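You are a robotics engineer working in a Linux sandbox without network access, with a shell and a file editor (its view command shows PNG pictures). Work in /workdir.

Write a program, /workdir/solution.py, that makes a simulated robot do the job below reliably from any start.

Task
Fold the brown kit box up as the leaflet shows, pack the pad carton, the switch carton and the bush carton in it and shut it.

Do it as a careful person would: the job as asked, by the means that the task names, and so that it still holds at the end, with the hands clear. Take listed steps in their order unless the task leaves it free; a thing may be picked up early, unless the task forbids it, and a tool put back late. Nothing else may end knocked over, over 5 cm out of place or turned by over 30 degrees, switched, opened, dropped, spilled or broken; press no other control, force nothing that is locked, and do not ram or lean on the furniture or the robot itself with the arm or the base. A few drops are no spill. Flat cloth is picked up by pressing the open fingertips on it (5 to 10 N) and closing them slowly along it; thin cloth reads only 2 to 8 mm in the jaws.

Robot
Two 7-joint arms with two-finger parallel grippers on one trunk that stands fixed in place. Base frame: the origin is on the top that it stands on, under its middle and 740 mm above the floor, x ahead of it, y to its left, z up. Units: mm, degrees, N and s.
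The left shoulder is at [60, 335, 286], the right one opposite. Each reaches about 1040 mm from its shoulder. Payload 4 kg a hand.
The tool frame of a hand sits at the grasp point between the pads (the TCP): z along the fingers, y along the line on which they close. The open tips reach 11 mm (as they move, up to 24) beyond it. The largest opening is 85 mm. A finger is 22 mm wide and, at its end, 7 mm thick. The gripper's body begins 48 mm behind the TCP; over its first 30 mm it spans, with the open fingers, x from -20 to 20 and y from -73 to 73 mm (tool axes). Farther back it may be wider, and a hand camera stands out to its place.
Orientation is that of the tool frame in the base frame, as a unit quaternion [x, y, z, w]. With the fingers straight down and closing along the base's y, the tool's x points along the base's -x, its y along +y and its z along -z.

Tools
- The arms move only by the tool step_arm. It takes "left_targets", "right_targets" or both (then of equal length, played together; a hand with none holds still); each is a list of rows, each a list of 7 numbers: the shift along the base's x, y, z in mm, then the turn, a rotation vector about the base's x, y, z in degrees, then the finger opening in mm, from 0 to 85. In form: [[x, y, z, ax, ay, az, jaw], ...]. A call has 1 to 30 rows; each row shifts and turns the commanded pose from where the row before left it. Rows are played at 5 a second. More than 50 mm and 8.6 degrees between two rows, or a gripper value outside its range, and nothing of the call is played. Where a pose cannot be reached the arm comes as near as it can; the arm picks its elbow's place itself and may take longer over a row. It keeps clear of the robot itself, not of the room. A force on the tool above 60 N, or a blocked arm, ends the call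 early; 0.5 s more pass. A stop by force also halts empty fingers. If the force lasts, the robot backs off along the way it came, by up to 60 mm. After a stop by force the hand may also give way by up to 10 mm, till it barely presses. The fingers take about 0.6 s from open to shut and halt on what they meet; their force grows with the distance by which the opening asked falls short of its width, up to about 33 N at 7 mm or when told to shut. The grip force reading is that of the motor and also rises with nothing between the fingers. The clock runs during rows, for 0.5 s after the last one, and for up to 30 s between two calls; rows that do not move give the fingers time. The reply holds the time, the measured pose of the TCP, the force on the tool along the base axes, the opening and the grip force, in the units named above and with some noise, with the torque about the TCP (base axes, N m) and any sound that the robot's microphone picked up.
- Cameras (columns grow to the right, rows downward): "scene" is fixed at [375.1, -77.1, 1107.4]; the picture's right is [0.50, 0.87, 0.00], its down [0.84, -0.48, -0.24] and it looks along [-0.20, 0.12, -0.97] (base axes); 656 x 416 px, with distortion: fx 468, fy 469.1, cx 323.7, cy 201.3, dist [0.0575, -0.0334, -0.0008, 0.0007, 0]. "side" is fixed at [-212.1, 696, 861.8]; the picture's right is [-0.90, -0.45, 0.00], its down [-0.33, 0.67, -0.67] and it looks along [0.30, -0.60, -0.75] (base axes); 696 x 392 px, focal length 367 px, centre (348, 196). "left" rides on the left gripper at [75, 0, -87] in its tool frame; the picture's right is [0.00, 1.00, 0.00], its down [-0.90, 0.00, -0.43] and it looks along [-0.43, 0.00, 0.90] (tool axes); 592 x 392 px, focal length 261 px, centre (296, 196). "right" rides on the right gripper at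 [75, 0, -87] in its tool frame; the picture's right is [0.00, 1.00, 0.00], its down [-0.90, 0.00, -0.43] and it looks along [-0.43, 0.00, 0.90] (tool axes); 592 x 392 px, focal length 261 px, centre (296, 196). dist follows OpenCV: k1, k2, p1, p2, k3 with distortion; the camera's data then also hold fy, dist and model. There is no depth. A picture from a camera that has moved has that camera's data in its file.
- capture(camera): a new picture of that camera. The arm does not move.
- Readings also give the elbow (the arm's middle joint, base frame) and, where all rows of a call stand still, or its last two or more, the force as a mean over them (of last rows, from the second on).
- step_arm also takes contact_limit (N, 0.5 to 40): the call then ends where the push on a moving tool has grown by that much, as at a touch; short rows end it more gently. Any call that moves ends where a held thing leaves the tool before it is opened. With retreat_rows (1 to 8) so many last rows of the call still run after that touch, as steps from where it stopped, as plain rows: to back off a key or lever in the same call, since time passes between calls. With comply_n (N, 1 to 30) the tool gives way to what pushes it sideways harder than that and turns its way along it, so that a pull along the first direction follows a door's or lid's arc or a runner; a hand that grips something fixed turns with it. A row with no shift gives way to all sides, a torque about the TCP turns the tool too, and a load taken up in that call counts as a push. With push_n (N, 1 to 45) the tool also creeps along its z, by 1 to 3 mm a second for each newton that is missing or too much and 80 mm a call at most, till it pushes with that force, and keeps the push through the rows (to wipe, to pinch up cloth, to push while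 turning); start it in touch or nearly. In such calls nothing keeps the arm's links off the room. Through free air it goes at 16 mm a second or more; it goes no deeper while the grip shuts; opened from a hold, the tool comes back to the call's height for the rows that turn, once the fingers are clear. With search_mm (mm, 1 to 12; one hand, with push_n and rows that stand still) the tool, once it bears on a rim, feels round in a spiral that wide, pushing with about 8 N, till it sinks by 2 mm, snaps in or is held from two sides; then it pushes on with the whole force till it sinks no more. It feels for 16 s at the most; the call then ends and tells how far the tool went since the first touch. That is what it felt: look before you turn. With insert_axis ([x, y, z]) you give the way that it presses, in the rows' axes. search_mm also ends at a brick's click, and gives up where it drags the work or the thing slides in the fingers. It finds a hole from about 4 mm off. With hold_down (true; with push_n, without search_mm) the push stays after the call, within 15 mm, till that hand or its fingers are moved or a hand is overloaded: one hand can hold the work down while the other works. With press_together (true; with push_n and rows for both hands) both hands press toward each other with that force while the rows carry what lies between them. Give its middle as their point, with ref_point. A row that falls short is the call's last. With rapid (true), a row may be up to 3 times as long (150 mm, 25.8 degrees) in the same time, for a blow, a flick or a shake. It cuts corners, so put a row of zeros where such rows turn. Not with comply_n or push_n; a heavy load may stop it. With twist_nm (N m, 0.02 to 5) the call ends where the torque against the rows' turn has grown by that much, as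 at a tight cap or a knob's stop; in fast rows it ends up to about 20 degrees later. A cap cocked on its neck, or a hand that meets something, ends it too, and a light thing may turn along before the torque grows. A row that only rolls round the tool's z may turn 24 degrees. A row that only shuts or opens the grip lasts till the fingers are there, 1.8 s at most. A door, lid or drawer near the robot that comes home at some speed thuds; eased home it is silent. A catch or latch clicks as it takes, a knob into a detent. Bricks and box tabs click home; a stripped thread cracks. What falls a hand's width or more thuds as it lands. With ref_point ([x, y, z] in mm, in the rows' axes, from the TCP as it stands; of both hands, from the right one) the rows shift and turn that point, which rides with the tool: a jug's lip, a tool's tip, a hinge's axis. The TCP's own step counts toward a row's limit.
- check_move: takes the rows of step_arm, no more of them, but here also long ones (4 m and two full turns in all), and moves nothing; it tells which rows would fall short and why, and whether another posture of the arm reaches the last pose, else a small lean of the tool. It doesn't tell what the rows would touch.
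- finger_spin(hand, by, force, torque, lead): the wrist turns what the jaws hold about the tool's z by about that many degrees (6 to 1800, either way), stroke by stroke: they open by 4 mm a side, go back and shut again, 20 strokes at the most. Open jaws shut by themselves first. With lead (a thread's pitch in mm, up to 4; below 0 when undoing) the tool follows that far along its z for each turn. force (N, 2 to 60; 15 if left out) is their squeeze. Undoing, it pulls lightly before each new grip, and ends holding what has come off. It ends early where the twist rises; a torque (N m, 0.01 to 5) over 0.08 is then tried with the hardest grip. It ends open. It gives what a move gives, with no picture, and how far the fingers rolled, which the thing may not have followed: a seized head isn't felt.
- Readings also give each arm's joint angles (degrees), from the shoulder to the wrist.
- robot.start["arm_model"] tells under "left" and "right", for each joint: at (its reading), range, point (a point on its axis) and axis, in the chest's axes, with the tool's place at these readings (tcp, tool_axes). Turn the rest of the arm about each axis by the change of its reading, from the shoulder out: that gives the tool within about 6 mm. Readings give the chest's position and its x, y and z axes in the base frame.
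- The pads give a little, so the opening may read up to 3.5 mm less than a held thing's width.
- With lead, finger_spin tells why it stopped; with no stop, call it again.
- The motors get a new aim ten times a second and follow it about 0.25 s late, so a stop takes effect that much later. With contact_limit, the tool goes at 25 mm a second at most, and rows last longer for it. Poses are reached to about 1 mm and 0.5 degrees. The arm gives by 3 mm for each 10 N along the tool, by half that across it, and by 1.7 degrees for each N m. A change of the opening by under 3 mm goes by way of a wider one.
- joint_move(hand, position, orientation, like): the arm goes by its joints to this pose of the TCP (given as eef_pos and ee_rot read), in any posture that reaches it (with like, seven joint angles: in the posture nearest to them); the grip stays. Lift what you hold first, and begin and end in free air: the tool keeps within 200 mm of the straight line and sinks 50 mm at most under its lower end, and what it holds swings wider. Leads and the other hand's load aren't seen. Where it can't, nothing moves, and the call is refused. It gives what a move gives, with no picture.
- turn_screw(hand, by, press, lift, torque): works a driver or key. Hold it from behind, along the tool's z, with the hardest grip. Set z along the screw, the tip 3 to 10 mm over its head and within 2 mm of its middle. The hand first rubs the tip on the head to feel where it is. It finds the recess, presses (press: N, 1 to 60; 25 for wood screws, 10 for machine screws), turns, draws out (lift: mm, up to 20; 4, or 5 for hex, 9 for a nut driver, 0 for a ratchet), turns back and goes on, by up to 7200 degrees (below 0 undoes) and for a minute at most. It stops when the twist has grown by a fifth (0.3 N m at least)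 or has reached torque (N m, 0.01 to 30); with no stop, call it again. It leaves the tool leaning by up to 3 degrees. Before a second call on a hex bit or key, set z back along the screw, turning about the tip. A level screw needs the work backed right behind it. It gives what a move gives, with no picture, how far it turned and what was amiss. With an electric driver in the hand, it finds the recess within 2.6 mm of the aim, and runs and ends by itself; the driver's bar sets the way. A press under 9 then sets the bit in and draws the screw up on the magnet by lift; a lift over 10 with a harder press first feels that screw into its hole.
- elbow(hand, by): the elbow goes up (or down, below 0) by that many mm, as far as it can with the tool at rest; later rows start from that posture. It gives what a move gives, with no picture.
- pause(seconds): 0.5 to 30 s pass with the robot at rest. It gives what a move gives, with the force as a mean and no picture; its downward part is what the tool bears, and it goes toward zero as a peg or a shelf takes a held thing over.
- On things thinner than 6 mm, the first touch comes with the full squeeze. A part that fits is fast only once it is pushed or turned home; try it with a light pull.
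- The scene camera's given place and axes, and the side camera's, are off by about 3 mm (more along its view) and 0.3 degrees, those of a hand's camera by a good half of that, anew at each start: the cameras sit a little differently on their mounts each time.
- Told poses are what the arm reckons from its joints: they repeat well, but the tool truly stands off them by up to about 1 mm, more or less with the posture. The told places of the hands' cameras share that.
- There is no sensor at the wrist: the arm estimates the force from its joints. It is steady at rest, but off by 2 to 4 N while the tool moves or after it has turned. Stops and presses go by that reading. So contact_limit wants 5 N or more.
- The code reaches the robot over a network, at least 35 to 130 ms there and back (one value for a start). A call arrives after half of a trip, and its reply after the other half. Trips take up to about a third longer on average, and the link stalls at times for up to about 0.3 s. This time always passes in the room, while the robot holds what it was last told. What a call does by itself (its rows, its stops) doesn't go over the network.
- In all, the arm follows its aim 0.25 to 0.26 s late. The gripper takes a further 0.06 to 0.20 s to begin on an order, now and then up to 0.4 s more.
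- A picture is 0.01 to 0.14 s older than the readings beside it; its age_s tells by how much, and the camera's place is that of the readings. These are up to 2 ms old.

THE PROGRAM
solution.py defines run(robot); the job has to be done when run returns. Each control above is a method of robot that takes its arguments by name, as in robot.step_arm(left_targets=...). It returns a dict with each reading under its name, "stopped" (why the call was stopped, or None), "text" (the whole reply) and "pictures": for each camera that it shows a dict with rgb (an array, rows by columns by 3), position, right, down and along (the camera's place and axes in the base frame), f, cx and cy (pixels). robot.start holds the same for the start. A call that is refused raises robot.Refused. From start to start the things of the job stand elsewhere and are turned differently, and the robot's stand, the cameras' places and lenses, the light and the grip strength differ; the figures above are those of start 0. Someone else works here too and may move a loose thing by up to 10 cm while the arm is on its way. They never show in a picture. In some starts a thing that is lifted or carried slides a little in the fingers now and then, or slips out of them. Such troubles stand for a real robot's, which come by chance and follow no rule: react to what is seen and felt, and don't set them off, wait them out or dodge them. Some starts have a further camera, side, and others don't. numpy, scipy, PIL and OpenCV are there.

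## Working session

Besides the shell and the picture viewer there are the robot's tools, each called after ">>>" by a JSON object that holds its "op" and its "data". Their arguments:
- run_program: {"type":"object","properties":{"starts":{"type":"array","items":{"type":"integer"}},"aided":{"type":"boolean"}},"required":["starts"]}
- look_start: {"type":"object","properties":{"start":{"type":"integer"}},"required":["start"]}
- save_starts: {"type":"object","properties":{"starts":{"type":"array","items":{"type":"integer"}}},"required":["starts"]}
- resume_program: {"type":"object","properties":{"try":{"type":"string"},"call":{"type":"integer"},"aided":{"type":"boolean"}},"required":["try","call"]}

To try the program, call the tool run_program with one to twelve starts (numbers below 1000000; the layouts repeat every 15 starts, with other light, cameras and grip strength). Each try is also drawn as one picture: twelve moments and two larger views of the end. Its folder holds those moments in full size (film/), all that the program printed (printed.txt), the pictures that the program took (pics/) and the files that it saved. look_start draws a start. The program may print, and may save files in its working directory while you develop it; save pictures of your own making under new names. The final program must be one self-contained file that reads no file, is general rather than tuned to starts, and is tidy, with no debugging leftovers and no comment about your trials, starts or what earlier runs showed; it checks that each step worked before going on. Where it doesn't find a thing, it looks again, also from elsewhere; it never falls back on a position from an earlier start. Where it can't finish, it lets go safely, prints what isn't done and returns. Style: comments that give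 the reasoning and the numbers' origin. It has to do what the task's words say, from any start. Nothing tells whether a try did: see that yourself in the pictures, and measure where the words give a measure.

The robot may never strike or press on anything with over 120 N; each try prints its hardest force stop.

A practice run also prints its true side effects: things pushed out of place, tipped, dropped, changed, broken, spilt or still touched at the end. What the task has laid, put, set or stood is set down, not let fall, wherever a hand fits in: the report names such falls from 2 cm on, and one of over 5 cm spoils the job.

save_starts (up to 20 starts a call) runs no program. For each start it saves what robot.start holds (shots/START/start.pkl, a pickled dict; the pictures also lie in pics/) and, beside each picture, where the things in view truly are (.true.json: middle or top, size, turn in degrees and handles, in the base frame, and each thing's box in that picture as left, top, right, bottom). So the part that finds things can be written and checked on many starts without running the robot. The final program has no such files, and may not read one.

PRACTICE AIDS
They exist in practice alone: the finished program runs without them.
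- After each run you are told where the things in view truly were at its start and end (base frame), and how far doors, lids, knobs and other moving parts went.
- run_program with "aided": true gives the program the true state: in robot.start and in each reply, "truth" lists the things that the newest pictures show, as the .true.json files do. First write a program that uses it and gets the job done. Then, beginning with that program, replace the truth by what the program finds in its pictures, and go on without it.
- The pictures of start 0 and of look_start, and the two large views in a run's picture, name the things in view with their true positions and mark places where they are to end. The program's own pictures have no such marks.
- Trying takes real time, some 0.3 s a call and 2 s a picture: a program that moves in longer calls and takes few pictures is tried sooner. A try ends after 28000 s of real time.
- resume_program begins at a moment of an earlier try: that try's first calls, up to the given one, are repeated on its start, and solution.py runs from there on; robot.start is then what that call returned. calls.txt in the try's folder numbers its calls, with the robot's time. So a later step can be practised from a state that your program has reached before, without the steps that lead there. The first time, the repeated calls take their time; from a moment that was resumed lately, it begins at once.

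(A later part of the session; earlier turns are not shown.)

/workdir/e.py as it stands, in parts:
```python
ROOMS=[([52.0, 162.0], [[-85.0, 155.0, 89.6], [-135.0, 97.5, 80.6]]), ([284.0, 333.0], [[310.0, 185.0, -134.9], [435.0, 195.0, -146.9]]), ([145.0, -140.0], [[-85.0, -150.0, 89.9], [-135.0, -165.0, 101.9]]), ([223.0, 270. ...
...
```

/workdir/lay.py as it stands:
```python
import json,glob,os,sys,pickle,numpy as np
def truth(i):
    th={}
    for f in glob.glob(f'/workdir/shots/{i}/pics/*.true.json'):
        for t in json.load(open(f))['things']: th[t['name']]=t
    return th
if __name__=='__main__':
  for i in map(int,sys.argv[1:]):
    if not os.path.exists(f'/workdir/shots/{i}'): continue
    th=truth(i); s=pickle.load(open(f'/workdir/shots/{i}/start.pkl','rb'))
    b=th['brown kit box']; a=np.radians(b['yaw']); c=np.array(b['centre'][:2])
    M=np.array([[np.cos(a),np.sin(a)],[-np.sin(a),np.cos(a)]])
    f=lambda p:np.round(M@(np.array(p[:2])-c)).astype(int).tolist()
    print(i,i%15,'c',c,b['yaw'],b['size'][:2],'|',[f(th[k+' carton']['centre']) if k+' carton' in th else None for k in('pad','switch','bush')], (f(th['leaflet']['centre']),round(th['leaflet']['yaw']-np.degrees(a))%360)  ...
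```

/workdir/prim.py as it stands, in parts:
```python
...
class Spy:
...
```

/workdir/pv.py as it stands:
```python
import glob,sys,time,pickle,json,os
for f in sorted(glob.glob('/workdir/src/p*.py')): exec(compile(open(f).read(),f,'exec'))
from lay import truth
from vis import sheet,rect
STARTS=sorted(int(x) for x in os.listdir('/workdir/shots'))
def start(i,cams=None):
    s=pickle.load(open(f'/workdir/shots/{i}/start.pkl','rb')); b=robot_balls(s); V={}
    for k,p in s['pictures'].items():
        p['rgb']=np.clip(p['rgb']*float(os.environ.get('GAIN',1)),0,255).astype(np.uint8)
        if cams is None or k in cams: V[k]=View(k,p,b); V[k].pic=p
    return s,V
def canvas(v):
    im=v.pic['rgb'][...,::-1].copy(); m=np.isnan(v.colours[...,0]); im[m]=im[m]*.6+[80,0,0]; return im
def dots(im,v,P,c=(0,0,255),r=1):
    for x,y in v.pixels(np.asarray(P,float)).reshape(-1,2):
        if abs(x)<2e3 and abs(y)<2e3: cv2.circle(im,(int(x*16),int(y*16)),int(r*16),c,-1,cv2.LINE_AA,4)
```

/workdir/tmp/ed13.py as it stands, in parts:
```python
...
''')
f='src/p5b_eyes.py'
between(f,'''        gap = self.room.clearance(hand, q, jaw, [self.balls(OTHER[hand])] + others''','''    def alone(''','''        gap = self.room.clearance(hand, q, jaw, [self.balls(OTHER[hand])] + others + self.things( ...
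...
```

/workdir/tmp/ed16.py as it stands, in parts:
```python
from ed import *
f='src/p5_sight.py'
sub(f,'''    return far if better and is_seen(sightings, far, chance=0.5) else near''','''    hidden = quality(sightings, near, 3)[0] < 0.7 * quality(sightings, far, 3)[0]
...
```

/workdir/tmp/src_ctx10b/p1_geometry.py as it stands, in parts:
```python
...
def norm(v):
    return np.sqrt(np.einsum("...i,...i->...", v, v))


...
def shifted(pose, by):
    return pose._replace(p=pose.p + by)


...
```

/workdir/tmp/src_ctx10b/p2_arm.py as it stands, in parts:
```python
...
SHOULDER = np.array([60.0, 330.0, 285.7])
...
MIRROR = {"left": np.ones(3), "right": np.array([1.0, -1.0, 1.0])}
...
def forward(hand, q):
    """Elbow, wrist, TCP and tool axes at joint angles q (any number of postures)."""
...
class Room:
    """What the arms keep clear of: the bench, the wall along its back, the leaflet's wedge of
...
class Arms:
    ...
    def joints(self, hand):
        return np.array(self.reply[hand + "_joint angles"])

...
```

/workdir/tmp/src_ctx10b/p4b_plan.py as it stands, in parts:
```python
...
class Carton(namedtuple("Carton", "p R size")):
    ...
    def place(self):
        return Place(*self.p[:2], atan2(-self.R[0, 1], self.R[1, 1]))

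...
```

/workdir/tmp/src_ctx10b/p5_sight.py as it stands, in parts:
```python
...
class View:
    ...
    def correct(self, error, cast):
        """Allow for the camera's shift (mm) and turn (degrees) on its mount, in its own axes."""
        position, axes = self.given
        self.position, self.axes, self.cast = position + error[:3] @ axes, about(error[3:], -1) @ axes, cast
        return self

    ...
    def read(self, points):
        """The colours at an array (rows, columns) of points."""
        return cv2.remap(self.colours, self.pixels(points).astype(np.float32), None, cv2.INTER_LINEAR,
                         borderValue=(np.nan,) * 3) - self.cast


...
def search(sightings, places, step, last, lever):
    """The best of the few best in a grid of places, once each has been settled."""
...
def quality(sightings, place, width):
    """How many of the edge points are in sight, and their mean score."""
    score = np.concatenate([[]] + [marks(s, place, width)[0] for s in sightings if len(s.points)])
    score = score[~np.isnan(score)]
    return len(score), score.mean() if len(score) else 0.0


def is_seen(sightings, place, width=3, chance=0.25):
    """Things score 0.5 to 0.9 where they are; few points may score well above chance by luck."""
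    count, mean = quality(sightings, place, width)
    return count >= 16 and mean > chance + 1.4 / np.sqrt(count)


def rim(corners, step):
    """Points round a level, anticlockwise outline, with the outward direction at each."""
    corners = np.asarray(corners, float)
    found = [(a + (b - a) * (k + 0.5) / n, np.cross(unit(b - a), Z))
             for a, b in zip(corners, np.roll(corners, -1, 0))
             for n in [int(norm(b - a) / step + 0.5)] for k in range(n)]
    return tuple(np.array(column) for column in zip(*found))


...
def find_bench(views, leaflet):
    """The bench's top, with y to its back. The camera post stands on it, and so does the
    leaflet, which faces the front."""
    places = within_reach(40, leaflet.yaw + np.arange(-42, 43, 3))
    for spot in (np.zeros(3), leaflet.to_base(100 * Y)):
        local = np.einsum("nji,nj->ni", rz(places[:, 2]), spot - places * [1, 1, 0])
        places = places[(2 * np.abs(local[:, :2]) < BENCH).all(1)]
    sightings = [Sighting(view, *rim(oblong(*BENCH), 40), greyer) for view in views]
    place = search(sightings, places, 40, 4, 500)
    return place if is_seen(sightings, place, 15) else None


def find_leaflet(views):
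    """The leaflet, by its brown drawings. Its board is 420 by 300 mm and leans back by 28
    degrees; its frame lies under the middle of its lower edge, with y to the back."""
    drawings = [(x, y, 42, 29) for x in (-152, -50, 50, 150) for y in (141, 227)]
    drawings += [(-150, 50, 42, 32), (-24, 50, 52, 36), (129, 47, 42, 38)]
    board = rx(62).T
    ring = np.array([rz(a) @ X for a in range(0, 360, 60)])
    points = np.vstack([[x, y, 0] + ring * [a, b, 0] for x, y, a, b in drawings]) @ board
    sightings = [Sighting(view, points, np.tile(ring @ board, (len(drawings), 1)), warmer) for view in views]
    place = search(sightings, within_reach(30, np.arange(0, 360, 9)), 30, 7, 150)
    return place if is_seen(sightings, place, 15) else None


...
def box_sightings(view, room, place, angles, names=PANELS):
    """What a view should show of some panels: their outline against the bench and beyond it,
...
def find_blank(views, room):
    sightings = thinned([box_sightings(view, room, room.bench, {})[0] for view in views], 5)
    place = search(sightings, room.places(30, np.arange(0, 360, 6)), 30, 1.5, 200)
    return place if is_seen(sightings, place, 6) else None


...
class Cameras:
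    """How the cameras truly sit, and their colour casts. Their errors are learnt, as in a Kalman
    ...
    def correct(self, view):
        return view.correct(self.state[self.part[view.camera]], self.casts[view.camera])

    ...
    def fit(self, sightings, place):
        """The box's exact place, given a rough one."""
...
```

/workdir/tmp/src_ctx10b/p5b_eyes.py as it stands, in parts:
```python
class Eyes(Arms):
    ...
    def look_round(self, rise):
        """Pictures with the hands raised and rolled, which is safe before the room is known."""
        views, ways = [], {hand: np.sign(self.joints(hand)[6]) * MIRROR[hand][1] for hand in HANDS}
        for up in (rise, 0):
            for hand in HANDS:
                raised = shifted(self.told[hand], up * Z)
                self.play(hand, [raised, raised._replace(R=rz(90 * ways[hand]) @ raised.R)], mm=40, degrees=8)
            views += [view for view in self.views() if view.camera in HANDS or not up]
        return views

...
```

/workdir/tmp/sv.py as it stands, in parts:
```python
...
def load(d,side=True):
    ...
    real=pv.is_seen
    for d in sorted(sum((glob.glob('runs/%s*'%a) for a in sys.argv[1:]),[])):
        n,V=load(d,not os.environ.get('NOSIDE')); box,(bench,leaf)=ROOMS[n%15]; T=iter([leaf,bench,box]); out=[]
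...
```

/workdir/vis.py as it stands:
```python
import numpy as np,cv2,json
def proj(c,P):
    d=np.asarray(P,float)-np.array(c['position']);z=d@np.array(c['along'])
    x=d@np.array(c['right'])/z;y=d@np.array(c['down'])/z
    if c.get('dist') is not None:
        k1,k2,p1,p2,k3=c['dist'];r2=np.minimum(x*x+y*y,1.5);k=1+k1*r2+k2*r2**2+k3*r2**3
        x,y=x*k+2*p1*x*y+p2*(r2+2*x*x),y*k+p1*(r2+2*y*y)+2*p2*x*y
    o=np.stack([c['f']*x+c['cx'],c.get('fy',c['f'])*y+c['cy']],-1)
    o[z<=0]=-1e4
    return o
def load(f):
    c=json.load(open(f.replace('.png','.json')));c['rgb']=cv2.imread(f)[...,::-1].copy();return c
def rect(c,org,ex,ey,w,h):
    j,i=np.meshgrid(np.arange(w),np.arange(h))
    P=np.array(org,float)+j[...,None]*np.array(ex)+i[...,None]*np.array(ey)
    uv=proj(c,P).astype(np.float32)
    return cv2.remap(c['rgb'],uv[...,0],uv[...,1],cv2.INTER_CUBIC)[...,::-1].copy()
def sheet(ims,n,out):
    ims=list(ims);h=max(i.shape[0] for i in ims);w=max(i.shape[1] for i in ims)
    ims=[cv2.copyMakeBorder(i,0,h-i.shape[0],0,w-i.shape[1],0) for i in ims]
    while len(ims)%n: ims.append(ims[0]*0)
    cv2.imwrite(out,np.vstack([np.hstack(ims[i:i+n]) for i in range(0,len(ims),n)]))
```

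```bash
cd /workdir && for f in runs/060_start150/pics/0*_left.json; do python3 -c "
import json,sys;j=json.load(open('$f'));print('$f'[-13:],j['position'],j['along'])"; done; head -24 runs/060_start150/calls.txt | grep -v capture; ./py -c "
import pickle;s=pickle.load(open('shots/150/start.pkl','rb'));print({k:v for k,v in s.items() if 'joint' in k or 'eef' in k or 'elbow' in k})"
cat > tmp/roll.py <<'E'
import glob,json,numpy as np
for d in sorted(glob.glob('/workdir/runs/05[3489]*')+glob.glob('/workdir/runs/06*')):
    o=[]
    for h in('left','right'):
        J=[json.load(open(f)) for f in sorted(glob.glob(d+'/pics/*_%s.json'%h))[1:4]]
        a=[np.degrees(np.arctan2(j['along'][1],j['along'][0])) for j in J]
        o.append((round(J[1]['position'][2]-J[0]['position'][2]),*[abs(round((y-x+180)%360-180)) for x,y in zip(a,a[1:])]))
    if np.abs(np.array(o)-[130,90,90]).max()>4: print(d[-12:],int(d.split('start')[-1])%15,o)
E
./py tmp/roll.py
```

```text
000_left.json [462.6, 80.0, 429.1] [0.4319, 0.0006, -0.9019]
004_left.json [462.6, 80.0, 429.1] [0.4319, 0.0006, -0.9019]
011_left.json [462.9, 80.3, 541.6] [0.4321, 0.0008, -0.9019]
018_left.json [537.7, 5.1, 540.7] [0.0018, 0.4335, -0.9011]
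025_left.json [537.6, 5.0, 542.1] [0.002, 0.4333, -0.9013]
032_left.json [611.5, 80.7, 541.3] [-0.4297, 0.0009, -0.903]
039_left.json [536.5, 5.3, 432.1] [0.0024, 0.4301, -0.9028]
046_left.json [462.0, 80.7, 431.8] [0.4325, -0.0025, -0.9016]
1 1.1 s pause
6 3.4 s step_arm
7 7.1 s step_arm
12 10.7 s step_arm
13 13.8 s step_arm
18 35.4 s step_arm
19 38.7 s step_arm
24 42.5 s step_arm
{'left_eef_pos': [537.9, 80.9, 341.2], 'left_joint angles': [16.3, 34.2, -23.9, 55.5, 13.3, 92.5, 144.1], 'left_elbow': [286.9, 270.0, 634.9], 'right_eef_pos': [471.0, -271.4, 236.8], 'right_joint angles': [-28.3, 27.5, -53.3, 96.5, 23.5, 68.1, 149.0], 'right_elbow': [223.0, -426.8, 661.0]}
/053_start62 2 [(79, 0, 90), (130, 91, 89)]
/054_start77 2 [(48, 0, 90), (130, 90, 90)]
059_start137 2 [(47, 0, 90), (130, 90, 90)]
060_start150 0 [(112, 0, 90), (130, 90, 90)]
```

```bash
cd /workdir && cat ed.py; cat > tmp/ed1.py <<'E'
from ed import *
import re
def rep(f,a,b):
    s=open(f).read(); assert s.count(a)==1,(f,a,s.count(a)); open(f,'w').write(s.replace(a,b))
f='src/p5_sight.py'
rep(f,'''def rim(corners, step):''','''def is_found(sightings, place, width):
    """Till the cameras have been matched they can disagree by 15 mm, so one of them is enough."""
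    return any(is_seen([s for s in sightings if s.view.camera == camera], place, width, 0.3)
               for camera in {s.view.camera for s in sightings}) or is_seen(sightings, place, width)


def rim(corners, step):''')
rep(f,'''    place = search(sightings, places, 40, 4, 500)
    return place if is_seen(''','''    place = search(sightings, places, 40, 4, 500)
    return place if is_found(''')
rep(f,'''30, 7, 150)
    return place if is_seen(''','''30, 7, 150)
    return place if is_found(''')
rep(f,'''30, 1.5, 200)
    return place if is_seen(''','''30, 1.5, 200)
    return place if is_found(''')
rep('src/p5b_eyes.py','''                raised = shifted(self.told[hand], up * Z)
''','''                wrist = forward(hand, self.joints(hand))[1] - SHOULDER * MIRROR[hand]
                spare = np.sqrt(715 ** 2 - norm(wrist[:2]) ** 2) - wrist[2]  # till the elbow is nearly straight
                raised = shifted(self.told[hand], min(up, spare) * Z)
''')
E
./py tmp/ed1.py; grep -n "def raised" src/*.py
cat > tmp/lf.py <<'E'
# margins of the leaflet search on the start pictures, scene camera only
from pv import *
import pv
exec(''.join(l for l in open('e.py') if l.startswith(('ROOMS','HOMES'))))
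for n in eval(sys.argv[1]):
    s,V=start(n); out=[]
    def spy(s,place,w):
        out.append('%3.0fmm '%norm(np.subtract(place[:2],ROOMS[n%15][1][1][:2]))+' '.join('%s n%d %.2f'%(x.view.camera,*quality([x],place,w)) for x in s if quality([x],place,w)[0])); return True
    pv.is_found=spy; find_leaflet(list(V.values())); print(n,'L%d'%(n%15),*out,flush=True)
E
./py tmp/lf.py "[n for n in STARTS if n%15 in (0,2,8,9,10,12,13)]"
```

```text
import sys
def sub(f,a,b,n=1):
    f='/workdir/'+f; s=open(f).read(); assert s.count(a)>=1,('missing',a[:60]); assert n==0 or s.count(a)==n,('count',s.count(a),a[:60]); open(f,'w').write(s.replace(a,b))
def between(f,a,b,new):
    f='/workdir/'+f; s=open(f).read(); i=s.index(a); j=s.index(b,i) if b else len(s); open(f,'w').write(s[:i]+new+s[j:])
src/p4b_plan.py:190:def raised(pose, by):
0 L0   8mm scene n49 0.61 side n66 0.48
2 L2   0mm scene n57 0.56 side n43 0.45
8 L8   0mm scene n41 0.61 side n15 0.49
9 L9   0mm scene n55 0.55 side n9 0.81
10 L10   0mm scene n51 0.56 side n66 0.48
12 L12   0mm scene n66 0.60 side n28 0.65
13 L13   8mm scene n48 0.48 side n57 0.52
15 L0   0mm scene n33 0.66 side n25 0.44
17 L2   0mm scene n56 0.56 side n14 0.81
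150 L0  17mm scene n51 0.55 side n66 0.07
1003 L13   0mm scene n47 0.53 side n56 0.48
3000 L0  11mm scene n45 0.58 side n66 0.43
3002 L2   0mm scene n61 0.55 side n11 0.85
3008 L8  11mm scene n35 0.64 side n1 0.41
3009 L9  17mm scene n45 0.60 side n24 0.49
3010 L10   0mm scene n47 0.54 side n66 0.39
3012 L12   0mm scene n50 0.54 side n66 0.43
3013 L13  32mm scene n44 0.54 side n50 0.49
3015 L0   8mm scene n46 0.58 side n66 0.47
3017 L2   0mm scene n62 0.57 side n35 0.43
3023 L8  24mm scene n39 0.55 side n9 0.52
3024 L9  15mm scene n44 0.54 side n5 1.00
3025 L10   8mm scene n46 0.56 side n1 1.00
3027 L12   0mm scene n50 0.56 side n66 0.45
3028 L13   8mm scene n50 0.55 side n22 0.50
3030 L0   8mm scene n50 0.62 side n66 0.35
3032 L2   8mm scene n45 0.59 side n47 0.55
3038 L8  11mm scene n41 0.58 side n16 0.71
3039 L9   8mm scene n47 0.53 side n33 0.57
```

>>> {"op": "save_starts", "data": {"starts": [6000,6002,6008,6009,6010,6012,6013,6015,6017,6023,6024,6025,6027,6028,6030,6032,6038,6039,6040,6042]}}

```text
shots/6000: start.pkl, pics/000_scene.true.json, pics/000_right.true.json, pics/000_left.true.json, pics/000_side.true.json
shots/6002: start.pkl, pics/000_scene.true.json, pics/000_right.true.json, pics/000_left.true.json, pics/000_side.true.json
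shots/6008: start.pkl, pics/000_scene.true.json, pics/000_right.true.json, pics/000_left.true.json, pics/000_side.true.json
shots/6009: start.pkl, pics/000_scene.true.json, pics/000_right.true.json, pics/000_left.true.json, pics/000_side.true.json
shots/6010: start.pkl, pics/000_scene.true.json, pics/000_right.true.json, pics/000_left.true.json, pics/000_side.true.json
shots/6012: start.pkl, pics/000_scene.true.json, pics/000_right.true.json, pics/000_left.true.json, pics/000_side.true.json
shots/6013: start.pkl, pics/000_scene.true.json, pics/000_right.true.json, pics/000_left.true.json, pics/000_side.true.json
shots/6015: start.pkl, pics/000_scene.true.json, pics/000_right.true.json, pics/000_left.true.json, pics/000_side.true.json
shots/6017: start.pkl, pics/000_scene.true.json, pics/000_right.true.json, pics/000_left.true.json, pics/000_side.true.json
shots/6023: start.pkl, pics/000_scene.true.json, pics/000_right.true.json, pics/000_left.true.json, pics/000_side.true.json
shots/6024: start.pkl, pics/000_scene.true.json, pics/000_right.true.json, pics/000_left.true.json, pics/000_side.true.json
shots/6025: start.pkl, pics/000_scene.true.json, pics/000_right.true.json, pics/000_left.true.json, pics/000_side.true.json
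shots/6027: start.pkl, pics/000_scene.true.json, pics/000_right.true.json, pics/000_left.true.json, pics/000_side.true.json
shots/6028: start.pkl, pics/000_scene.true.json, pics/000_right.true.json, pics/000_left.true.json, pics/000_side.true.json
shots/6030: start.pkl, pics/000_scene.true.json, pics/000_right.true.json, pics/000_left.true.json, pics/000_side.true.json
shots/6032: start.pkl, pics/000_scene.true.json, pics/000_right.true.json, pics/000_left.true.json, pics/000_side.true.json
shots/6038: start.pkl, pics/000_scene.true.json, pics/000_right.true.json, pics/000_left.true.json, pics/000_side.true.json
shots/6039: start.pkl, pics/000_scene.true.json, pics/000_right.true.json, pics/000_left.true.json, pics/000_side.true.json
shots/6040: start.pkl, pics/000_scene.true.json, pics/000_right.true.json, pics/000_left.true.json, pics/000_side.true.json
shots/6042: start.pkl, pics/000_scene.true.json, pics/000_right.true.json, pics/000_left.true.json, pics/000_side.true.json
```

```bash
cd /workdir && sed -n 1,36p prim.py; head -c 200 runs/058_start12[2-8]/log.txt | grep bench | cut -c1-110; grep -L "side" /dev/null; for d in runs/05[3489]* runs/06*; do [ -f $d/pics/000_side.png ] || echo noside $d; done
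cat > tmp/sv2.py <<'E'
# whole survey on saved pictures: margins, and the box's and cartons' errors after the camera fit
import pv
from pv import *
sys.path.insert(0,'tmp'); from sv import load,ROOMS
real=pv.is_found
for d in sorted(sum((glob.glob('runs/%s*'%a) for a in sys.argv[1:]),[])):
    n,V=load(d,not os.environ.get('NOSIDE')); box,(bench,leaf)=ROOMS[n%15]; T=iter([leaf,bench,box]); out=[]
    def spy(s,place,w):
        t=next(T); m=max(m-k-1.4/np.sqrt(c) for g,k in [(s,.25)]+[([x for x in s if x.view.camera==cam],.3) for cam in('scene','side','left','right')] for c,m in [quality(g,place,w)] if c>=16)
        out.append('%3.0fmm +%.2f%s'%(norm(np.subtract(place[:2],t[:2])),m,'' if real(s,place,w) else ' NO')); return True
    pv.is_found=spy
    l=find_leaflet(V); b=find_bench(V,l); room=Room(b,l); k=find_blank(V,room)
    C=Cameras(list(dict.fromkeys(v.camera for v in V))); p=C.fit([s for v in V for s in box_sightings(v,room,k,{})],k)
    S=[s for v in V[-len(C.part):] for s in box_sightings(C.correct(v),room,p,{})]
    print('%4d L%-2d %d'%(n,n%15,len(C.part)),' | '.join(out),'fit',np.subtract(p[:2],box).round(),'n%d %.2f'%quality(S,p,3),flush=True)
E
./py tmp/sv2.py 060_start150 & NOSIDE=1 ./py tmp/sv2.py 060_start150; wait; ./py tmp/lf.py "[n for n in STARTS if n>=6000]"
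```

```text
# ---------------------------------------------------------------- development harness
import pickle,time,traceback
LOG=open('log.txt','w'); REC=[]; MAXFAIL=8; MAXCALLS=1500; SKIP=0
def log(*a,**k): print(*a,file=LOG,**k); LOG.flush()
short=lambda k:''.join(w[:2] for w in k.split())
ints=lambda p:[int(round(float(x))) for x in p]
class Spy:
    def __init__(s,robot): s.r=robot; s.start=robot.start; s.Refused=robot.Refused; s.th={}; s.fresh=set(); s.n=0; s.shot={}; s.take(robot.start); s.start=dict(robot.start); s.fix()
    def fix(s):
        if s.start['time_s']>3:
            s.start['pictures']={}
            for c in('scene','side','left','right'):
                try: s.start['pictures'].update(s.capture(camera=c)['pictures'])
                except s.Refused: pass
    def take(s,r):
        t=r.get('truth') or []
        if isinstance(t,dict): t=t['things']
        for x in t: k=x['name'].replace('brown kit box ','').replace('lid wing','wing').replace('lid flap','flap'); s.th[k]=x; s.fresh.add(k)
        for x in t:
            if x['name']=='brown kit box' and x['tilt']>3: x['centre']=list(x['centre']-rz(x['yaw'])@Y*(86.9*(1-cos(x['tilt']))))
    def __getattr__(s,name):
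        def call(**k):
            s.n+=1
            if s.n>MAXCALLS: raise RuntimeError('too many calls')
            r=getattr(s.r,name)(**k)
            if name=='capture':
                s.take(r); p=dict(r['pictures'][k['camera']]); p['rgb']=cv2.imencode('.png',p['rgb'])[1]; s.shot[k['camera']]=p
            else:
                s.fresh=set(); s.shot={}
                ex=[l.replace('the force on the tool','')[11:70] for l in r['text'].split('\n') if ('heard' in l or 'out of reach' in l or 'stopped' in l) and 'as much as was' not in l and not ('left the tool' in l and 'move_carton' not in str(traceback.extract_stack()))]
                if ex: log(' {#%d'%s.n,*ex,'}',end='')
            return r
        return call
D=lambda a,b:np.r_[a[0]-b[0],a[1]-b[1],wrap(a[2]-b[2])]
bench [-85, -150, 90] scene right left side
bench [235, 120, -135] scene right left side
bench [305, 190, -135] scene right left side
bench [305, 190, -135] scene right left side
bench [310, 180, -135] scene right left side
bench [310, 185, -135] scene right left side
bench [-30, 200, 90] scene right left side
/dev/null
 150 L0  3  17mm +0.17 |  11mm +0.33 |  14mm +0.45 fit [-4. -2.] n646 0.54
 150 L0  4  17mm +0.12 |   7mm +0.36 |  13mm +0.44 fit [-4. -2.] n957 0.58
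6000 L0   8mm scene n47 0.58 side n66 0.41
6002 L2   8mm scene n50 0.59 side n12 0.72
6008 L8  15mm scene n47 0.55 side n10 0.74
6009 L9   8mm scene n54 0.58
6010 L10   0mm scene n47 0.54 side n66 0.51
6012 L12   0mm scene n65 0.57 side n40 0.54
6013 L13  17mm scene n48 0.57 side n26 0.50
6015 L0   8mm scene n46 0.61 side n66 0.15
6017 L2   0mm scene n51 0.61 side n24 0.62
6023 L8  15mm scene n44 0.56 side n9 0.89
6024 L9   8mm scene n46 0.55 side n54 0.50
6025 L10   8mm scene n47 0.59 side n3 0.73
6027 L12   0mm scene n48 0.57 side n25 0.70
6028 L13   8mm scene n46 0.54 side n20 0.53
6030 L0  15mm scene n49 0.51 side n66 0.51
6032 L2  11mm scene n58 0.59 side n17 0.76
6038 L8  17mm scene n47 0.54 side n30 0.49
6039 L9   8mm scene n53 0.54 side n59 0.48
6040 L10   0mm scene n48 0.59 side n66 0.57
6042 L12   0mm scene n63 0.57 side n61 0.50
```

```bash
cd /workdir && grep -n 'start\["pictures"\]\|"side"' src/*.py; cat > tmp/cfg.py <<'E'
def _fix(s): s.start['pictures']={k:v for k,v in s.start['pictures'].items() if k!='side'}
Spy.fix=_fix
E
rm -rf tmp/src_ctx11a; cp -r src tmp/src_ctx11a; ./build prim.py e.py tmp/cfg.py; timeout 500 ./mm 0 2>&1 | tail -3 | cut -c1-300; ./build prim.py e.py tmp/cfg.py
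```

```text
src/p4_jobs.py:152:    ears = {name.replace("side", end + " ear"): -2.8 * (angle - 135) for end in ("front", "back")}
src/p4_jobs.py:153:    return {**angles, **(ears if "side" in name and angle > 135 else {}), name: angle}
src/p5b_eyes.py:13:        self.cameras = Cameras(robot.start["pictures"])
src/p5b_eyes.py:189:        cameras = np.array([shot["position"] for camera, shot in self.robot.start["pictures"].items()
0 L0 . M209,78,180  pad switch bush.... M196,-6,-167 ......riwi 0.2..... bush M183,13,181 .[827s cpu108]413 calls 244 MB
```

>>> {"op": "run_program", "data": {"starts": [150,6015,6001,6002,6003,6005,6007,6008,6009,6010,6012,6014]}}

```text
start 150: the program ran to its end; ended at 1251 s after 690 calls; force stops 0; side effects: none; picture: runs/063_start150/film.png
truly, at the start (base frame, mm): brown kit box middle [52.0, 162.0, 2.0], turned -4.0 degrees; pad carton middle [25.0, -186.0, 10.0], turned 47.0 degrees; brown kit box inside top [52.0, 163.0, 3.0], turned -4.0 degrees; switch carton middle [191.0, -61.0, 13.0], turned 117.0 degrees; bush carton middle [140.0, -169.0, 10.0], turned -41.0 degrees
truly, at the end (base frame, mm): brown kit box middle [109.0, 114.0, 2.0], turned -124.0 degrees; pad carton middle [110.0, 114.0, 13.0], turned -34.0 degrees; brown kit box inside top [111.0, 113.0, 3.0], turned -124.0 degrees; switch carton middle [83.0, 67.0, 16.0], turned -34.0 degrees; bush carton middle [142.0, 156.0, 13.0], turned 148.0 degrees
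truly, parts that move: brown kit box inner wall turns from 90 (shut) to 0 (open) degrees: -0 at the start, -0 to 125.2 on the way, 95.2 at the end; brown kit box wall top turns from 90 (shut) to 0 (open) degrees: -0 at the start, -0 to 85.7 on the way, 84 at the end; brown kit box front wall turns from 90 (shut) to 0 (open) degrees: -0 at the start, -0.1 to 90.6 on the way, 89.5 at the end; brown kit box left front ear turns from 90 (shut) to 0 (open) degrees: -0 at the start, -66.8 to 146.6 on the way, 89.6 at the end; brown kit box left side turns from 90 (shut) to 0 (open) degrees: 0 at the start, 0 to 157.5 on the way, 89.8 at the end; brown kit box left back ear turns from 90 (shut) to 0 (open) degrees: 0 at the start, -66.7 to 153.2 on the way, 89.5 at the end; brown kit box back wall turns from 90 (shut) to 0 (open) degrees: -0 at the start, -0.3 to 90.5 on the way, 87.6 at the end; brown kit box right front ear turns from 90 (shut) to 0 (open) degrees: -0 at the start, -67.7 to 144.7 on the way, 89.6 at the end
Trying again, as the bush carton didn't get to its place.

start 6015: the program ran to its end; ended at 1527 s after 771 calls; force stops 0; side effects: none; picture: runs/063_start6015/film.png
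truly, at the start (base frame, mm): brown kit box middle [52.0, 162.0, 2.0], turned -4.0 degrees; pad carton middle [25.0, -186.0, 10.0], turned 47.0 degrees; brown kit box inside top [52.0, 163.0, 3.0], turned -4.0 degrees; switch carton middle [191.0, -61.0, 13.0], turned 117.0 degrees; bush carton middle [140.0, -169.0, 10.0], turned -41.0 degrees
truly, at the end (base frame, mm): brown kit box middle [109.0, -147.0, 2.0], turned -62.0 degrees; pad carton middle [109.0, -146.0, 13.0], turned 29.0 degrees; switch carton middle [136.0, -197.0, 16.0], turned 28.0 degrees; bush carton middle [82.0, -97.0, 13.0], turned 28.0 degrees; brown kit box right back ear middle [214.0, -167.0, 28.0], turned to 89.5 degrees (shut 90.0, open 0.0); brown kit box right lid wing middle [155.0, -225.0, 33.0], turned to 93.6 degrees (shut 90.0, open 0.0); brown kit box right side middle [155.0, -232.0, 28.0], turned to 89.7 degrees (shut 90.0, open 0.0); brown kit box back wall middle [186.0, -106.0, 28.0], turned to 87.7 degrees (shut 90.0, open 0.0); brown kit box lid middle [115.0, -144.0, 53.0], turned to 93.0 degrees (shut 90.0, open 0.0); brown kit box left back ear middle [150.0, -48.0, 28.0], turned to 89.6 degrees (shut 90.0, open 0.0)
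truly, parts that move: brown kit box right front ear turns from 90 (shut) to 0 (open) degrees: -0 at the start, -68.1 to 143 on the way, 89.6 at the end; brown kit box wall top turns from 90 (shut) to 0 (open) degrees: -0 at the start, -0 to 89.1 on the way, 86.2 at the end; brown kit box front wall turns from 90 (shut) to 0 (open) degrees: -0 at the start, -0.1 to 90.6 on the way, 89.5 at the end; brown kit box inner wall turns from 90 (shut) to 0 (open) degrees: -0 at the start, -0 to 125.2 on the way, 93 at the end; brown kit box right side turns from 90 (shut) to 0 (open) degrees: 0 at the start, 0 to 157.8 on the way, 89.7 at the end; brown kit box left front ear turns from 90 (shut) to 0 (open) degrees: -0 at the start, -64.9 to 144.5 on the way, 89.6 at the end; brown kit box left side turns from 90 (shut) to 0 (open) degrees: 0 at the start, 0 to 156.9 on the way, 89.4 at the end; brown kit box back wall turns from 90 (shut) to 0 (open) degrees: -0 at the start, -0.3 to 90.5 on the way, 87.7 at the end
Trying again, as the switch carton didn't get to its place.
Trying again, as the box isn't where it was.
Trying again, as no arm reaches.
Trying again, as no arm reaches.
Trying again, as no arm reaches.
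Trying again, as the pad carton isn't where it was.
Trying again, as the box isn't where it was.

start 6001: the program ran to its end; ended at 1071 s after 605 calls; force stops 0; side effects: none; picture: runs/063_start6001/film.png
truly, at the start (base frame, mm): brown kit box middle [284.0, 333.0, 2.0], turned 122.0 degrees; pad carton middle [409.0, 574.0, 10.0], turned 24.0 degrees; brown kit box inside top [283.0, 332.0, 3.0], turned 122.0 degrees; switch carton middle [563.0, 561.0, 13.0], turned 6.0 degrees; bush carton middle [322.0, 637.0, 10.0], turned -12.0 degrees; leaflet middle [483.0, 116.0, 133.0], turned -148.0 degrees; brown kit box right front ear middle [315.0, 497.0, 2.0], turned to -0.0 degrees (shut 90.0, open 0.0); brown kit box inner wall middle [431.0, 424.0, 2.0], turned to -0.0 degrees (shut 90.0, open 0.0); brown kit box wall top middle [406.0, 408.0, 2.0], turned to -0.0 degrees (shut 90.0, open 0.0); brown kit box front wall middle [381.0, 393.0, 2.0], turned to -0.0 degrees (shut 90.0, open 0.0); brown kit box right side middle [220.0, 438.0, 2.0], turned to 0.0 degrees (shut 90.0, open 0.0); brown kit box left back ear middle [254.0, 169.0, 2.0], turned to 0.0 degrees (shut 90.0, open 0.0); brown kit box left side middle [349.0, 228.0, 2.0], turned to 0.0 degrees (shut 90.0, open 0.0); brown kit box left front ear middle [445.0, 288.0, 2.0], turned to -0.0 degrees (shut 90.0, open 0.0); brown kit box left lid wing middle [153.0, 119.0, 2.0], turned to 0.0 degrees (shut 90.0, open 0.0); brown kit box back wall middle [188.0, 273.0, 2.0], turned to -0.0 degrees (shut 90.0, open 0.0)
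truly, at the end (base frame, mm): brown kit box middle [292.0, 298.0, 2.0], turned -34.0 degrees; pad carton middle [289.0, 301.0, 13.0], turned 55.0 degrees; brown kit box inside top [293.0, 299.0, 3.0], turned -34.0 degrees; switch carton middle [336.0, 271.0, 16.0], turned 56.0 degrees; bush carton middle [246.0, 332.0, 13.0], turned -124.0 degrees; leaflet middle [483.0, 116.0, 133.0], turned -148.0 degrees; brown kit box back wall middle [342.0, 371.0, 28.0], turned to 87.6 degrees (shut 90.0, open 0.0); brown kit box left back ear middle [283.0, 405.0, 28.0], turned to 89.5 degrees (shut 90.0, open 0.0); brown kit box right front ear middle [301.0, 191.0, 28.0], turned to 89.6 degrees (shut 90.0, open 0.0); brown kit box right back ear middle [395.0, 329.0, 28.0], turned to 89.5 degrees (shut 90.0, open 0.0); brown kit box wall top middle [246.0, 229.0, 55.0], turned to 87.4 degrees (shut 90.0, open 0.0); brown kit box right lid wing middle [370.0, 250.0, 33.0], turned to 92.5 degrees (shut 90.0, open 0.0); brown kit box right side middle [372.0, 244.0, 28.0], turned to 89.9 degrees (shut 90.0, open 0.0); brown kit box lid flap middle [250.0, 236.0, 32.0], turned to 87.1 degrees (shut 90.0, open 0.0); brown kit box front wall middle [244.0, 226.0, 28.0], turned to 89.5 degrees (shut 90.0, open 0.0); brown kit box inner wall middle [248.0, 232.0, 29.0], turned to 91.8 degrees (shut 90.0, open 0.0)
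truly, parts that move: brown kit box right front ear turns from 90 (shut) to 0 (open) degrees: -0 at the start, -68.7 to 143.6 on the way, 89.6 at the end; brown kit box inner wall turns from 90 (shut) to 0 (open) degrees: -0 at the start, -0 to 122.4 on the way, 91.8 at the end; brown kit box wall top turns from 90 (shut) to 0 (open) degrees: -0 at the start, -0 to 91 on the way, 87.4 at the end; brown kit box front wall turns from 90 (shut) to 0 (open) degrees: -0 at the start, -0.1 to 90.6 on the way, 89.5 at the end; brown kit box right side turns from 90 (shut) to 0 (open) degrees: 0 at the start, 0 to 158 on the way, 89.9 at the end; brown kit box left back ear turns from 90 (shut) to 0 (open) degrees: 0 at the start, -67.8 to 152 on the way, 89.5 at the end; brown kit box left side turns from 90 (shut) to 0 (open) degrees: 0 at the start, 0 to 157.8 on the way, 89.3 at the end; brown kit box left front ear turns from 90 (shut) to 0 (open) degrees: -0 at the start, -67.8 to 139.6 on the way, 89.6 at the end
Trying again, as the arms can't reach the work.
Trying again, as the arms can't reach the work.

start 6002: the program ran to its end; ended at 926 s after 522 calls; force stops 0; side effects: none; picture: runs/063_start6002/film.png
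truly, at the start (base frame, mm): brown kit box middle [145.0, -140.0, 2.0], turned 2.0 degrees; pad carton middle [35.0, -564.0, 10.0], turned 75.0 degrees; brown kit box inside top [145.0, -138.0, 3.0], turned 2.0 degrees; switch carton middle [180.0, -418.0, 13.0], turned -165.0 degrees; bush carton middle [178.0, -551.0, 10.0], turned 155.0 degrees; brown kit box right front ear middle [271.0, -249.0, 2.0], turned to -0.0 degrees (shut 90.0, open 0.0); brown kit box right back ear middle [265.0, -24.0, 2.0], turned to 0.0 degrees (shut 90.0, open 0.0); brown kit box inner wall middle [149.0, -313.0, 2.0], turned to -0.0 degrees (shut 90.0, open 0.0); brown kit box right side middle [268.0, -137.0, 2.0], turned to 0.0 degrees (shut 90.0, open 0.0); brown kit box right lid wing middle [251.0, 88.0, 2.0], turned to 0.0 degrees (shut 90.0, open 0.0); brown kit box wall top middle [148.0, -283.0, 2.0], turned to -0.0 degrees (shut 90.0, open 0.0)
truly, at the end (base frame, mm): brown kit box middle [182.0, -94.0, 2.0], turned -5.0 degrees; pad carton middle [181.0, -90.0, 13.0], turned 87.0 degrees; brown kit box inside top [182.0, -93.0, 3.0], turned -5.0 degrees; switch carton middle [238.0, -94.0, 16.0], turned -95.0 degrees; bush carton middle [128.0, -87.0, 13.0], turned -95.0 degrees; brown kit box right side middle [278.0, -102.0, 28.0], turned to 89.6 degrees (shut 90.0, open 0.0); brown kit box right lid wing middle [272.0, -98.0, 32.0], turned to 94.3 degrees (shut 90.0, open 0.0); brown kit box right back ear middle [256.0, -17.0, 28.0], turned to 89.5 degrees (shut 90.0, open 0.0); brown kit box right front ear middle [242.0, -183.0, 28.0], turned to 89.6 degrees (shut 90.0, open 0.0)
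truly, parts that move: brown kit box right front ear turns from 90 (shut) to 0 (open) degrees: -0 at the start, -60.3 to 146.4 on the way, 89.6 at the end; brown kit box right back ear turns from 90 (shut) to 0 (open) degrees: 0 at the start, -60.3 to 155.5 on the way, 89.5 at the end; brown kit box inner wall turns from 90 (shut) to 0 (open) degrees: -0 at the start, -0 to 126.8 on the way, 93.3 at the end; brown kit box right side turns from 90 (shut) to 0 (open) degrees: 0 at the start, 0 to 155.4 on the way, 89.6 at the end; brown kit box right lid wing turns from 90 (shut) to 0 (open) degrees: 0 at the start, -0.8 to 163.1 on the way, 94.3 at the end; brown kit box wall top turns from 90 (shut) to 0 (open) degrees: -0 at the start, -0 to 89.2 on the way, 85.9 at the end; brown kit box back wall turns from 90 (shut) to 0 (open) degrees: -0 at the start, -0.1 to 90.5 on the way, 87.7 at the end; brown kit box front wall turns from 90 (shut) to 0 (open) degrees: -0 at the start, -0.1 to 90.6 on the way, 89.5 at the end

start 6003: the program ran to its end; ended at 1070 s after 612 calls; force stops 0; side effects: none; picture: runs/063_start6003/film.png
truly, at the start (base frame, mm): brown kit box middle [223.0, 270.0, 2.0], turned 136.0 degrees; pad carton middle [410.0, 511.0, 10.0], turned 24.0 degrees; brown kit box inside top [222.0, 268.0, 3.0], turned 136.0 degrees; switch carton middle [208.0, 522.0, 13.0], turned 160.0 degrees; bush carton middle [340.0, 572.0, 10.0], turned 104.0 degrees; leaflet middle [378.0, 64.0, 133.0], turned -134.0 degrees; brown kit box left back ear middle [234.0, 103.0, 2.0], turned to 0.0 degrees (shut 90.0, open 0.0); brown kit box left side middle [312.0, 185.0, 2.0], turned to 0.0 degrees (shut 90.0, open 0.0);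 brown kit box inner wall middle [342.0, 395.0, 2.0], turned to -0.0 degrees (shut 90.0, open 0.0); brown kit box wall top middle [321.0, 373.0, 2.0], turned to -0.0 degrees (shut 90.0, open 0.0); brown kit box left front ear middle [389.0, 266.0, 2.0], turned to -0.0 degrees (shut 90.0, open 0.0); brown kit box left lid wing middle [149.0, 29.0, 2.0], turned to 0.0 degrees (shut 90.0, open 0.0); brown kit box right front ear middle [211.0, 436.0, 2.0], turned to -0.0 degrees (shut 90.0, open 0.0); brown kit box front wall middle [301.0, 352.0, 2.0], turned to -0.0 degrees (shut 90.0, open 0.0); brown kit box back wall middle [145.0, 188.0, 2.0], turned to -0.0 degrees (shut 90.0, open 0.0)
truly, at the end (base frame, mm): brown kit box middle [286.0, 298.0, 2.0], turned -2.0 degrees; pad carton middle [286.0, 302.0, 13.0], turned -92.0 degrees; brown kit box inside top [286.0, 300.0, 3.0], turned -2.0 degrees; switch carton middle [344.0, 298.0, 16.0], turned -92.0 degrees; bush carton middle [233.0, 304.0, 13.0], turned 88.0 degrees; leaflet middle [377.0, 61.0, 133.0], turned -133.0 degrees; brown kit box wall top middle [283.0, 215.0, 55.0], turned to 87.9 degrees (shut 90.0, open 0.0); brown kit box right front ear middle [350.0, 212.0, 28.0], turned to 89.6 degrees (shut 90.0, open 0.0); brown kit box right back ear middle [357.0, 379.0, 28.0], turned to 89.5 degrees (shut 90.0, open 0.0); brown kit box front wall middle [283.0, 212.0, 28.0], turned to 89.5 degrees (shut 90.0, open 0.0); brown kit box inner wall middle [283.0, 219.0, 29.0], turned to 91.3 degrees (shut 90.0, open 0.0); brown kit box lid flap middle [283.0, 223.0, 29.0], turned to 86.4 degrees (shut 90.0, open 0.0); brown kit box back wall middle [290.0, 386.0, 28.0], turned to 87.7 degrees (shut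 90.0, open 0.0); brown kit box left front ear middle [216.0, 218.0, 28.0], turned to 89.6 degrees (shut 90.0, open 0.0); brown kit box lid middle [287.0, 305.0, 53.0], turned to 93.4 degrees (shut 90.0, open 0.0); brown kit box right lid wing middle [377.0, 299.0, 32.0], turned to 93.0 degrees (shut 90.0, open 0.0)
truly, parts that move: brown kit box left back ear turns from 90 (shut) to 0 (open) degrees: 0 at the start, -57.9 to 152 on the way, 89.5 at the end; brown kit box left side turns from 90 (shut) to 0 (open) degrees: 0 at the start, 0 to 154.8 on the way, 89.5 at the end; brown kit box inner wall turns from 90 (shut) to 0 (open) degrees: -0 at the start, -0 to 125.6 on the way, 91.3 at the end; brown kit box wall top turns from 90 (shut) to 0 (open) degrees: -0 at the start, -0 to 91.3 on the way, 87.9 at the end; brown kit box left front ear turns from 90 (shut) to 0 (open) degrees: -0 at the start, -58 to 146.4 on the way, 89.6 at the end; brown kit box left lid wing turns from 90 (shut) to 0 (open) degrees: 0 at the start, 0 to 160.3 on the way, 92.7 at the end; brown kit box right front ear turns from 90 (shut) to 0 (open) degrees: -0 at the start, -64.4 to 144.9 on the way, 89.6 at the end; brown kit box front wall turns from 90 (shut) to 0 (open) degrees: -0 at the start, -0.1 to 90.6 on the way, 89.5 at the end
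Trying again, as the pad carton didn't get to its place.

start 6005: the program ran to its end; ended at 1088 s after 622 calls; force stops 0; side effects: none; picture: runs/063_start6005/film.png
truly, at the start (base frame, mm): brown kit box middle [260.0, 400.0, 2.0], turned 152.0 degrees; pad carton middle [543.0, 404.0, 10.0], turned 116.0 degrees; brown kit box inside top [259.0, 399.0, 3.0], turned 152.0 degrees; switch carton middle [492.0, 511.0, 13.0], turned -149.0 degrees; bush carton middle [467.0, 696.0, 10.0], turned -20.0 degrees; leaflet middle [401.0, 95.0, 133.0], turned -131.0 degrees; brown kit box inner wall middle [342.0, 552.0, 2.0], turned to -0.0 degrees (shut 90.0, open 0.0); brown kit box wall top middle [328.0, 526.0, 2.0], turned to -0.0 degrees (shut 90.0, open 0.0); brown kit box front wall middle [314.0, 500.0, 2.0], turned to -0.0 degrees (shut 90.0, open 0.0); brown kit box left front ear middle [422.0, 441.0, 2.0], turned to -0.0 degrees (shut 90.0, open 0.0); brown kit box right front ear middle [205.0, 558.0, 2.0], turned to -0.0 degrees (shut 90.0, open 0.0); brown kit box left lid wing middle [252.0, 149.0, 2.0], turned to 0.0 degrees (shut 90.0, open 0.0); brown kit box left side middle [368.0, 342.0, 2.0], turned to 0.0 degrees (shut 90.0, open 0.0); brown kit box left back ear middle [314.0, 243.0, 2.0], turned to 0.0 degrees (shut 90.0, open 0.0); brown kit box right side middle [151.0, 459.0, 2.0], turned to 0.0 degrees (shut 90.0, open 0.0); brown kit box lid middle [154.0, 206.0, 2.0], turned to 0.0 degrees (shut 90.0, open 0.0)
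truly, at the end (base frame, mm): brown kit box middle [254.0, 300.0, 2.0], turned 3.0 degrees; pad carton middle [255.0, 303.0, 13.0], turned 93.0 degrees; brown kit box inside top [254.0, 302.0, 3.0], turned 3.0 degrees; switch carton middle [313.0, 306.0, 16.0], turned 93.0 degrees; bush carton middle [202.0, 299.0, 13.0], turned -87.0 degrees; leaflet middle [401.0, 95.0, 133.0], turned -131.0 degrees; brown kit box wall top middle [259.0, 217.0, 55.0], turned to 88.5 degrees (shut 90.0, open 0.0); brown kit box right back ear middle [316.0, 387.0, 28.0], turned to 89.5 degrees (shut 90.0, open 0.0); brown kit box right front ear middle [326.0, 221.0, 28.0], turned to 89.6 degrees (shut 90.0, open 0.0); brown kit box front wall middle [259.0, 214.0, 28.0], turned to 89.5 degrees (shut 90.0, open 0.0); brown kit box lid flap middle [258.0, 225.0, 32.0], turned to 87.2 degrees (shut 90.0, open 0.0); brown kit box inner wall middle [258.0, 221.0, 29.0], turned to 90.8 degrees (shut 90.0, open 0.0); brown kit box back wall middle [249.0, 388.0, 28.0], turned to 87.6 degrees (shut 90.0, open 0.0); brown kit box left front ear middle [191.0, 213.0, 28.0], turned to 89.6 degrees (shut 90.0, open 0.0); brown kit box right lid wing middle [345.0, 309.0, 34.0], turned to 92.8 degrees (shut 90.0, open 0.0); brown kit box lid middle [254.0, 307.0, 54.0], turned to 92.5 degrees (shut 90.0, open 0.0)
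truly, parts that move: brown kit box inner wall turns from 90 (shut) to 0 (open) degrees: -0 at the start, -0 to 121.4 on the way, 90.8 at the end; brown kit box wall top turns from 90 (shut) to 0 (open) degrees: -0 at the start, -0 to 90.7 on the way, 88.5 at the end; brown kit box front wall turns from 90 (shut) to 0 (open) degrees: -0 at the start, -0.1 to 90.6 on the way, 89.5 at the end; brown kit box left front ear turns from 90 (shut) to 0 (open) degrees: -0 at the start, -31.4 to 143.9 on the way, 89.6 at the end; brown kit box right front ear turns from 90 (shut) to 0 (open) degrees: -0 at the start, -63.5 to 146.3 on the way, 89.6 at the end; brown kit box left lid wing turns from 90 (shut) to 0 (open) degrees: 0 at the start, 0 to 160 on the way, 92.7 at the end; brown kit box left side turns from 90 (shut) to 0 (open) degrees: 0 at the start, 0 to 147.8 on the way, 89.3 at the end; brown kit box left back ear turns from 90 (shut) to 0 (open) degrees: 0 at the start, -31.3 to 153.4 on the way, 89.5 at the end
Trying again, as the bush carton didn't get to its place.
Trying again, as the bush carton didn't get to its place.

start 6007: the program ran to its end; ended at 865 s after 533 calls; force stops 0; side effects: none; picture: runs/063_start6007/film.png
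truly, at the start (base frame, mm): brown kit box middle [300.0, 343.0, 2.0], turned 154.0 degrees; pad carton middle [535.0, 515.0, 10.0], turned -132.0 degrees; brown kit box inside top [300.0, 342.0, 3.0], turned 154.0 degrees; switch carton middle [350.0, 633.0, 13.0], turned -20.0 degrees; bush carton middle [431.0, 579.0, 10.0], turned -130.0 degrees; brown kit box inner wall middle [377.0, 498.0, 2.0], turned to -0.0 degrees (shut 90.0, open 0.0); leaflet middle [503.0, 133.0, 133.0], turned -126.0 degrees; brown kit box wall top middle [364.0, 472.0, 2.0], turned to -0.0 degrees (shut 90.0, open 0.0); brown kit box front wall middle [351.0, 445.0, 2.0], turned to -0.0 degrees (shut 90.0, open 0.0); brown kit box left front ear middle [460.0, 390.0, 2.0], turned to -0.0 degrees (shut 90.0, open 0.0); brown kit box left lid wing middle [302.0, 92.0, 2.0], turned to 0.0 degrees (shut 90.0, open 0.0); brown kit box left back ear middle [361.0, 188.0, 2.0], turned to 0.0 degrees (shut 90.0, open 0.0); brown kit box right front ear middle [240.0, 499.0, 2.0], turned to -0.0 degrees (shut 90.0, open 0.0); brown kit box lid middle [202.0, 145.0, 2.0], turned to 0.0 degrees (shut 90.0, open 0.0); brown kit box back wall middle [250.0, 242.0, 2.0], turned to -0.0 degrees (shut 90.0, open 0.0); brown kit box lid flap middle [156.0, 52.0, 2.0], turned to 0.0 degrees (shut 90.0, open 0.0)
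truly, at the end (base frame, mm): brown kit box middle [283.0, 332.0, 2.0], turned 26.0 degrees; pad carton middle [280.0, 335.0, 13.0], turned -65.0 degrees; brown kit box inside top [283.0, 334.0, 3.0], turned 26.0 degrees; switch carton middle [330.0, 356.0, 16.0], turned -64.0 degrees; bush carton middle [231.0, 309.0, 13.0], turned -65.0 degrees; leaflet middle [503.0, 133.0, 133.0], turned -126.0 degrees; brown kit box right back ear middle [308.0, 437.0, 28.0], turned to 89.5 degrees (shut 90.0, open 0.0); brown kit box right lid wing middle [363.0, 375.0, 33.0], turned to 93.8 degrees (shut 90.0, open 0.0); brown kit box right side middle [371.0, 374.0, 28.0], turned to 89.5 degrees (shut 90.0, open 0.0); brown kit box wall top middle [319.0, 257.0, 55.0], turned to 88.2 degrees (shut 90.0, open 0.0); brown kit box front wall middle [321.0, 254.0, 28.0], turned to 89.5 degrees (shut 90.0, open 0.0); brown kit box left front ear middle [259.0, 228.0, 28.0], turned to 89.6 degrees (shut 90.0, open 0.0); brown kit box inner wall middle [318.0, 260.0, 29.0], turned to 91.0 degrees (shut 90.0, open 0.0); brown kit box lid flap middle [316.0, 264.0, 31.0], turned to 86.8 degrees (shut 90.0, open 0.0); brown kit box back wall middle [246.0, 411.0, 28.0], turned to 87.7 degrees (shut 90.0, open 0.0); brown kit box right front ear middle [380.0, 286.0, 28.0], turned to 89.6 degrees (shut 90.0, open 0.0)
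truly, parts that move: brown kit box inner wall turns from 90 (shut) to 0 (open) degrees: -0 at the start, -0 to 124.1 on the way, 91 at the end; brown kit box wall top turns from 90 (shut) to 0 (open) degrees: -0 at the start, -0 to 90.4 on the way, 88.2 at the end; brown kit box front wall turns from 90 (shut) to 0 (open) degrees: -0 at the start, -0.1 to 90.6 on the way, 89.5 at the end; brown kit box left front ear turns from 90 (shut) to 0 (open) degrees: -0 at the start, -65.8 to 145.7 on the way, 89.6 at the end; brown kit box left lid wing turns from 90 (shut) to 0 (open) degrees: 0 at the start, 0 to 161.3 on the way, 93.5 at the end; brown kit box left back ear turns from 90 (shut) to 0 (open) degrees: 0 at the start, -65.7 to 153 on the way, 89.5 at the end; brown kit box right front ear turns from 90 (shut) to 0 (open) degrees: -0 at the start, -60 to 144.3 on the way, 89.6 at the end; brown kit box lid turns from 90 (shut) to 0 (open) degrees: 0 at the start, -1 to 92.9 on the way, 92.9 at the end
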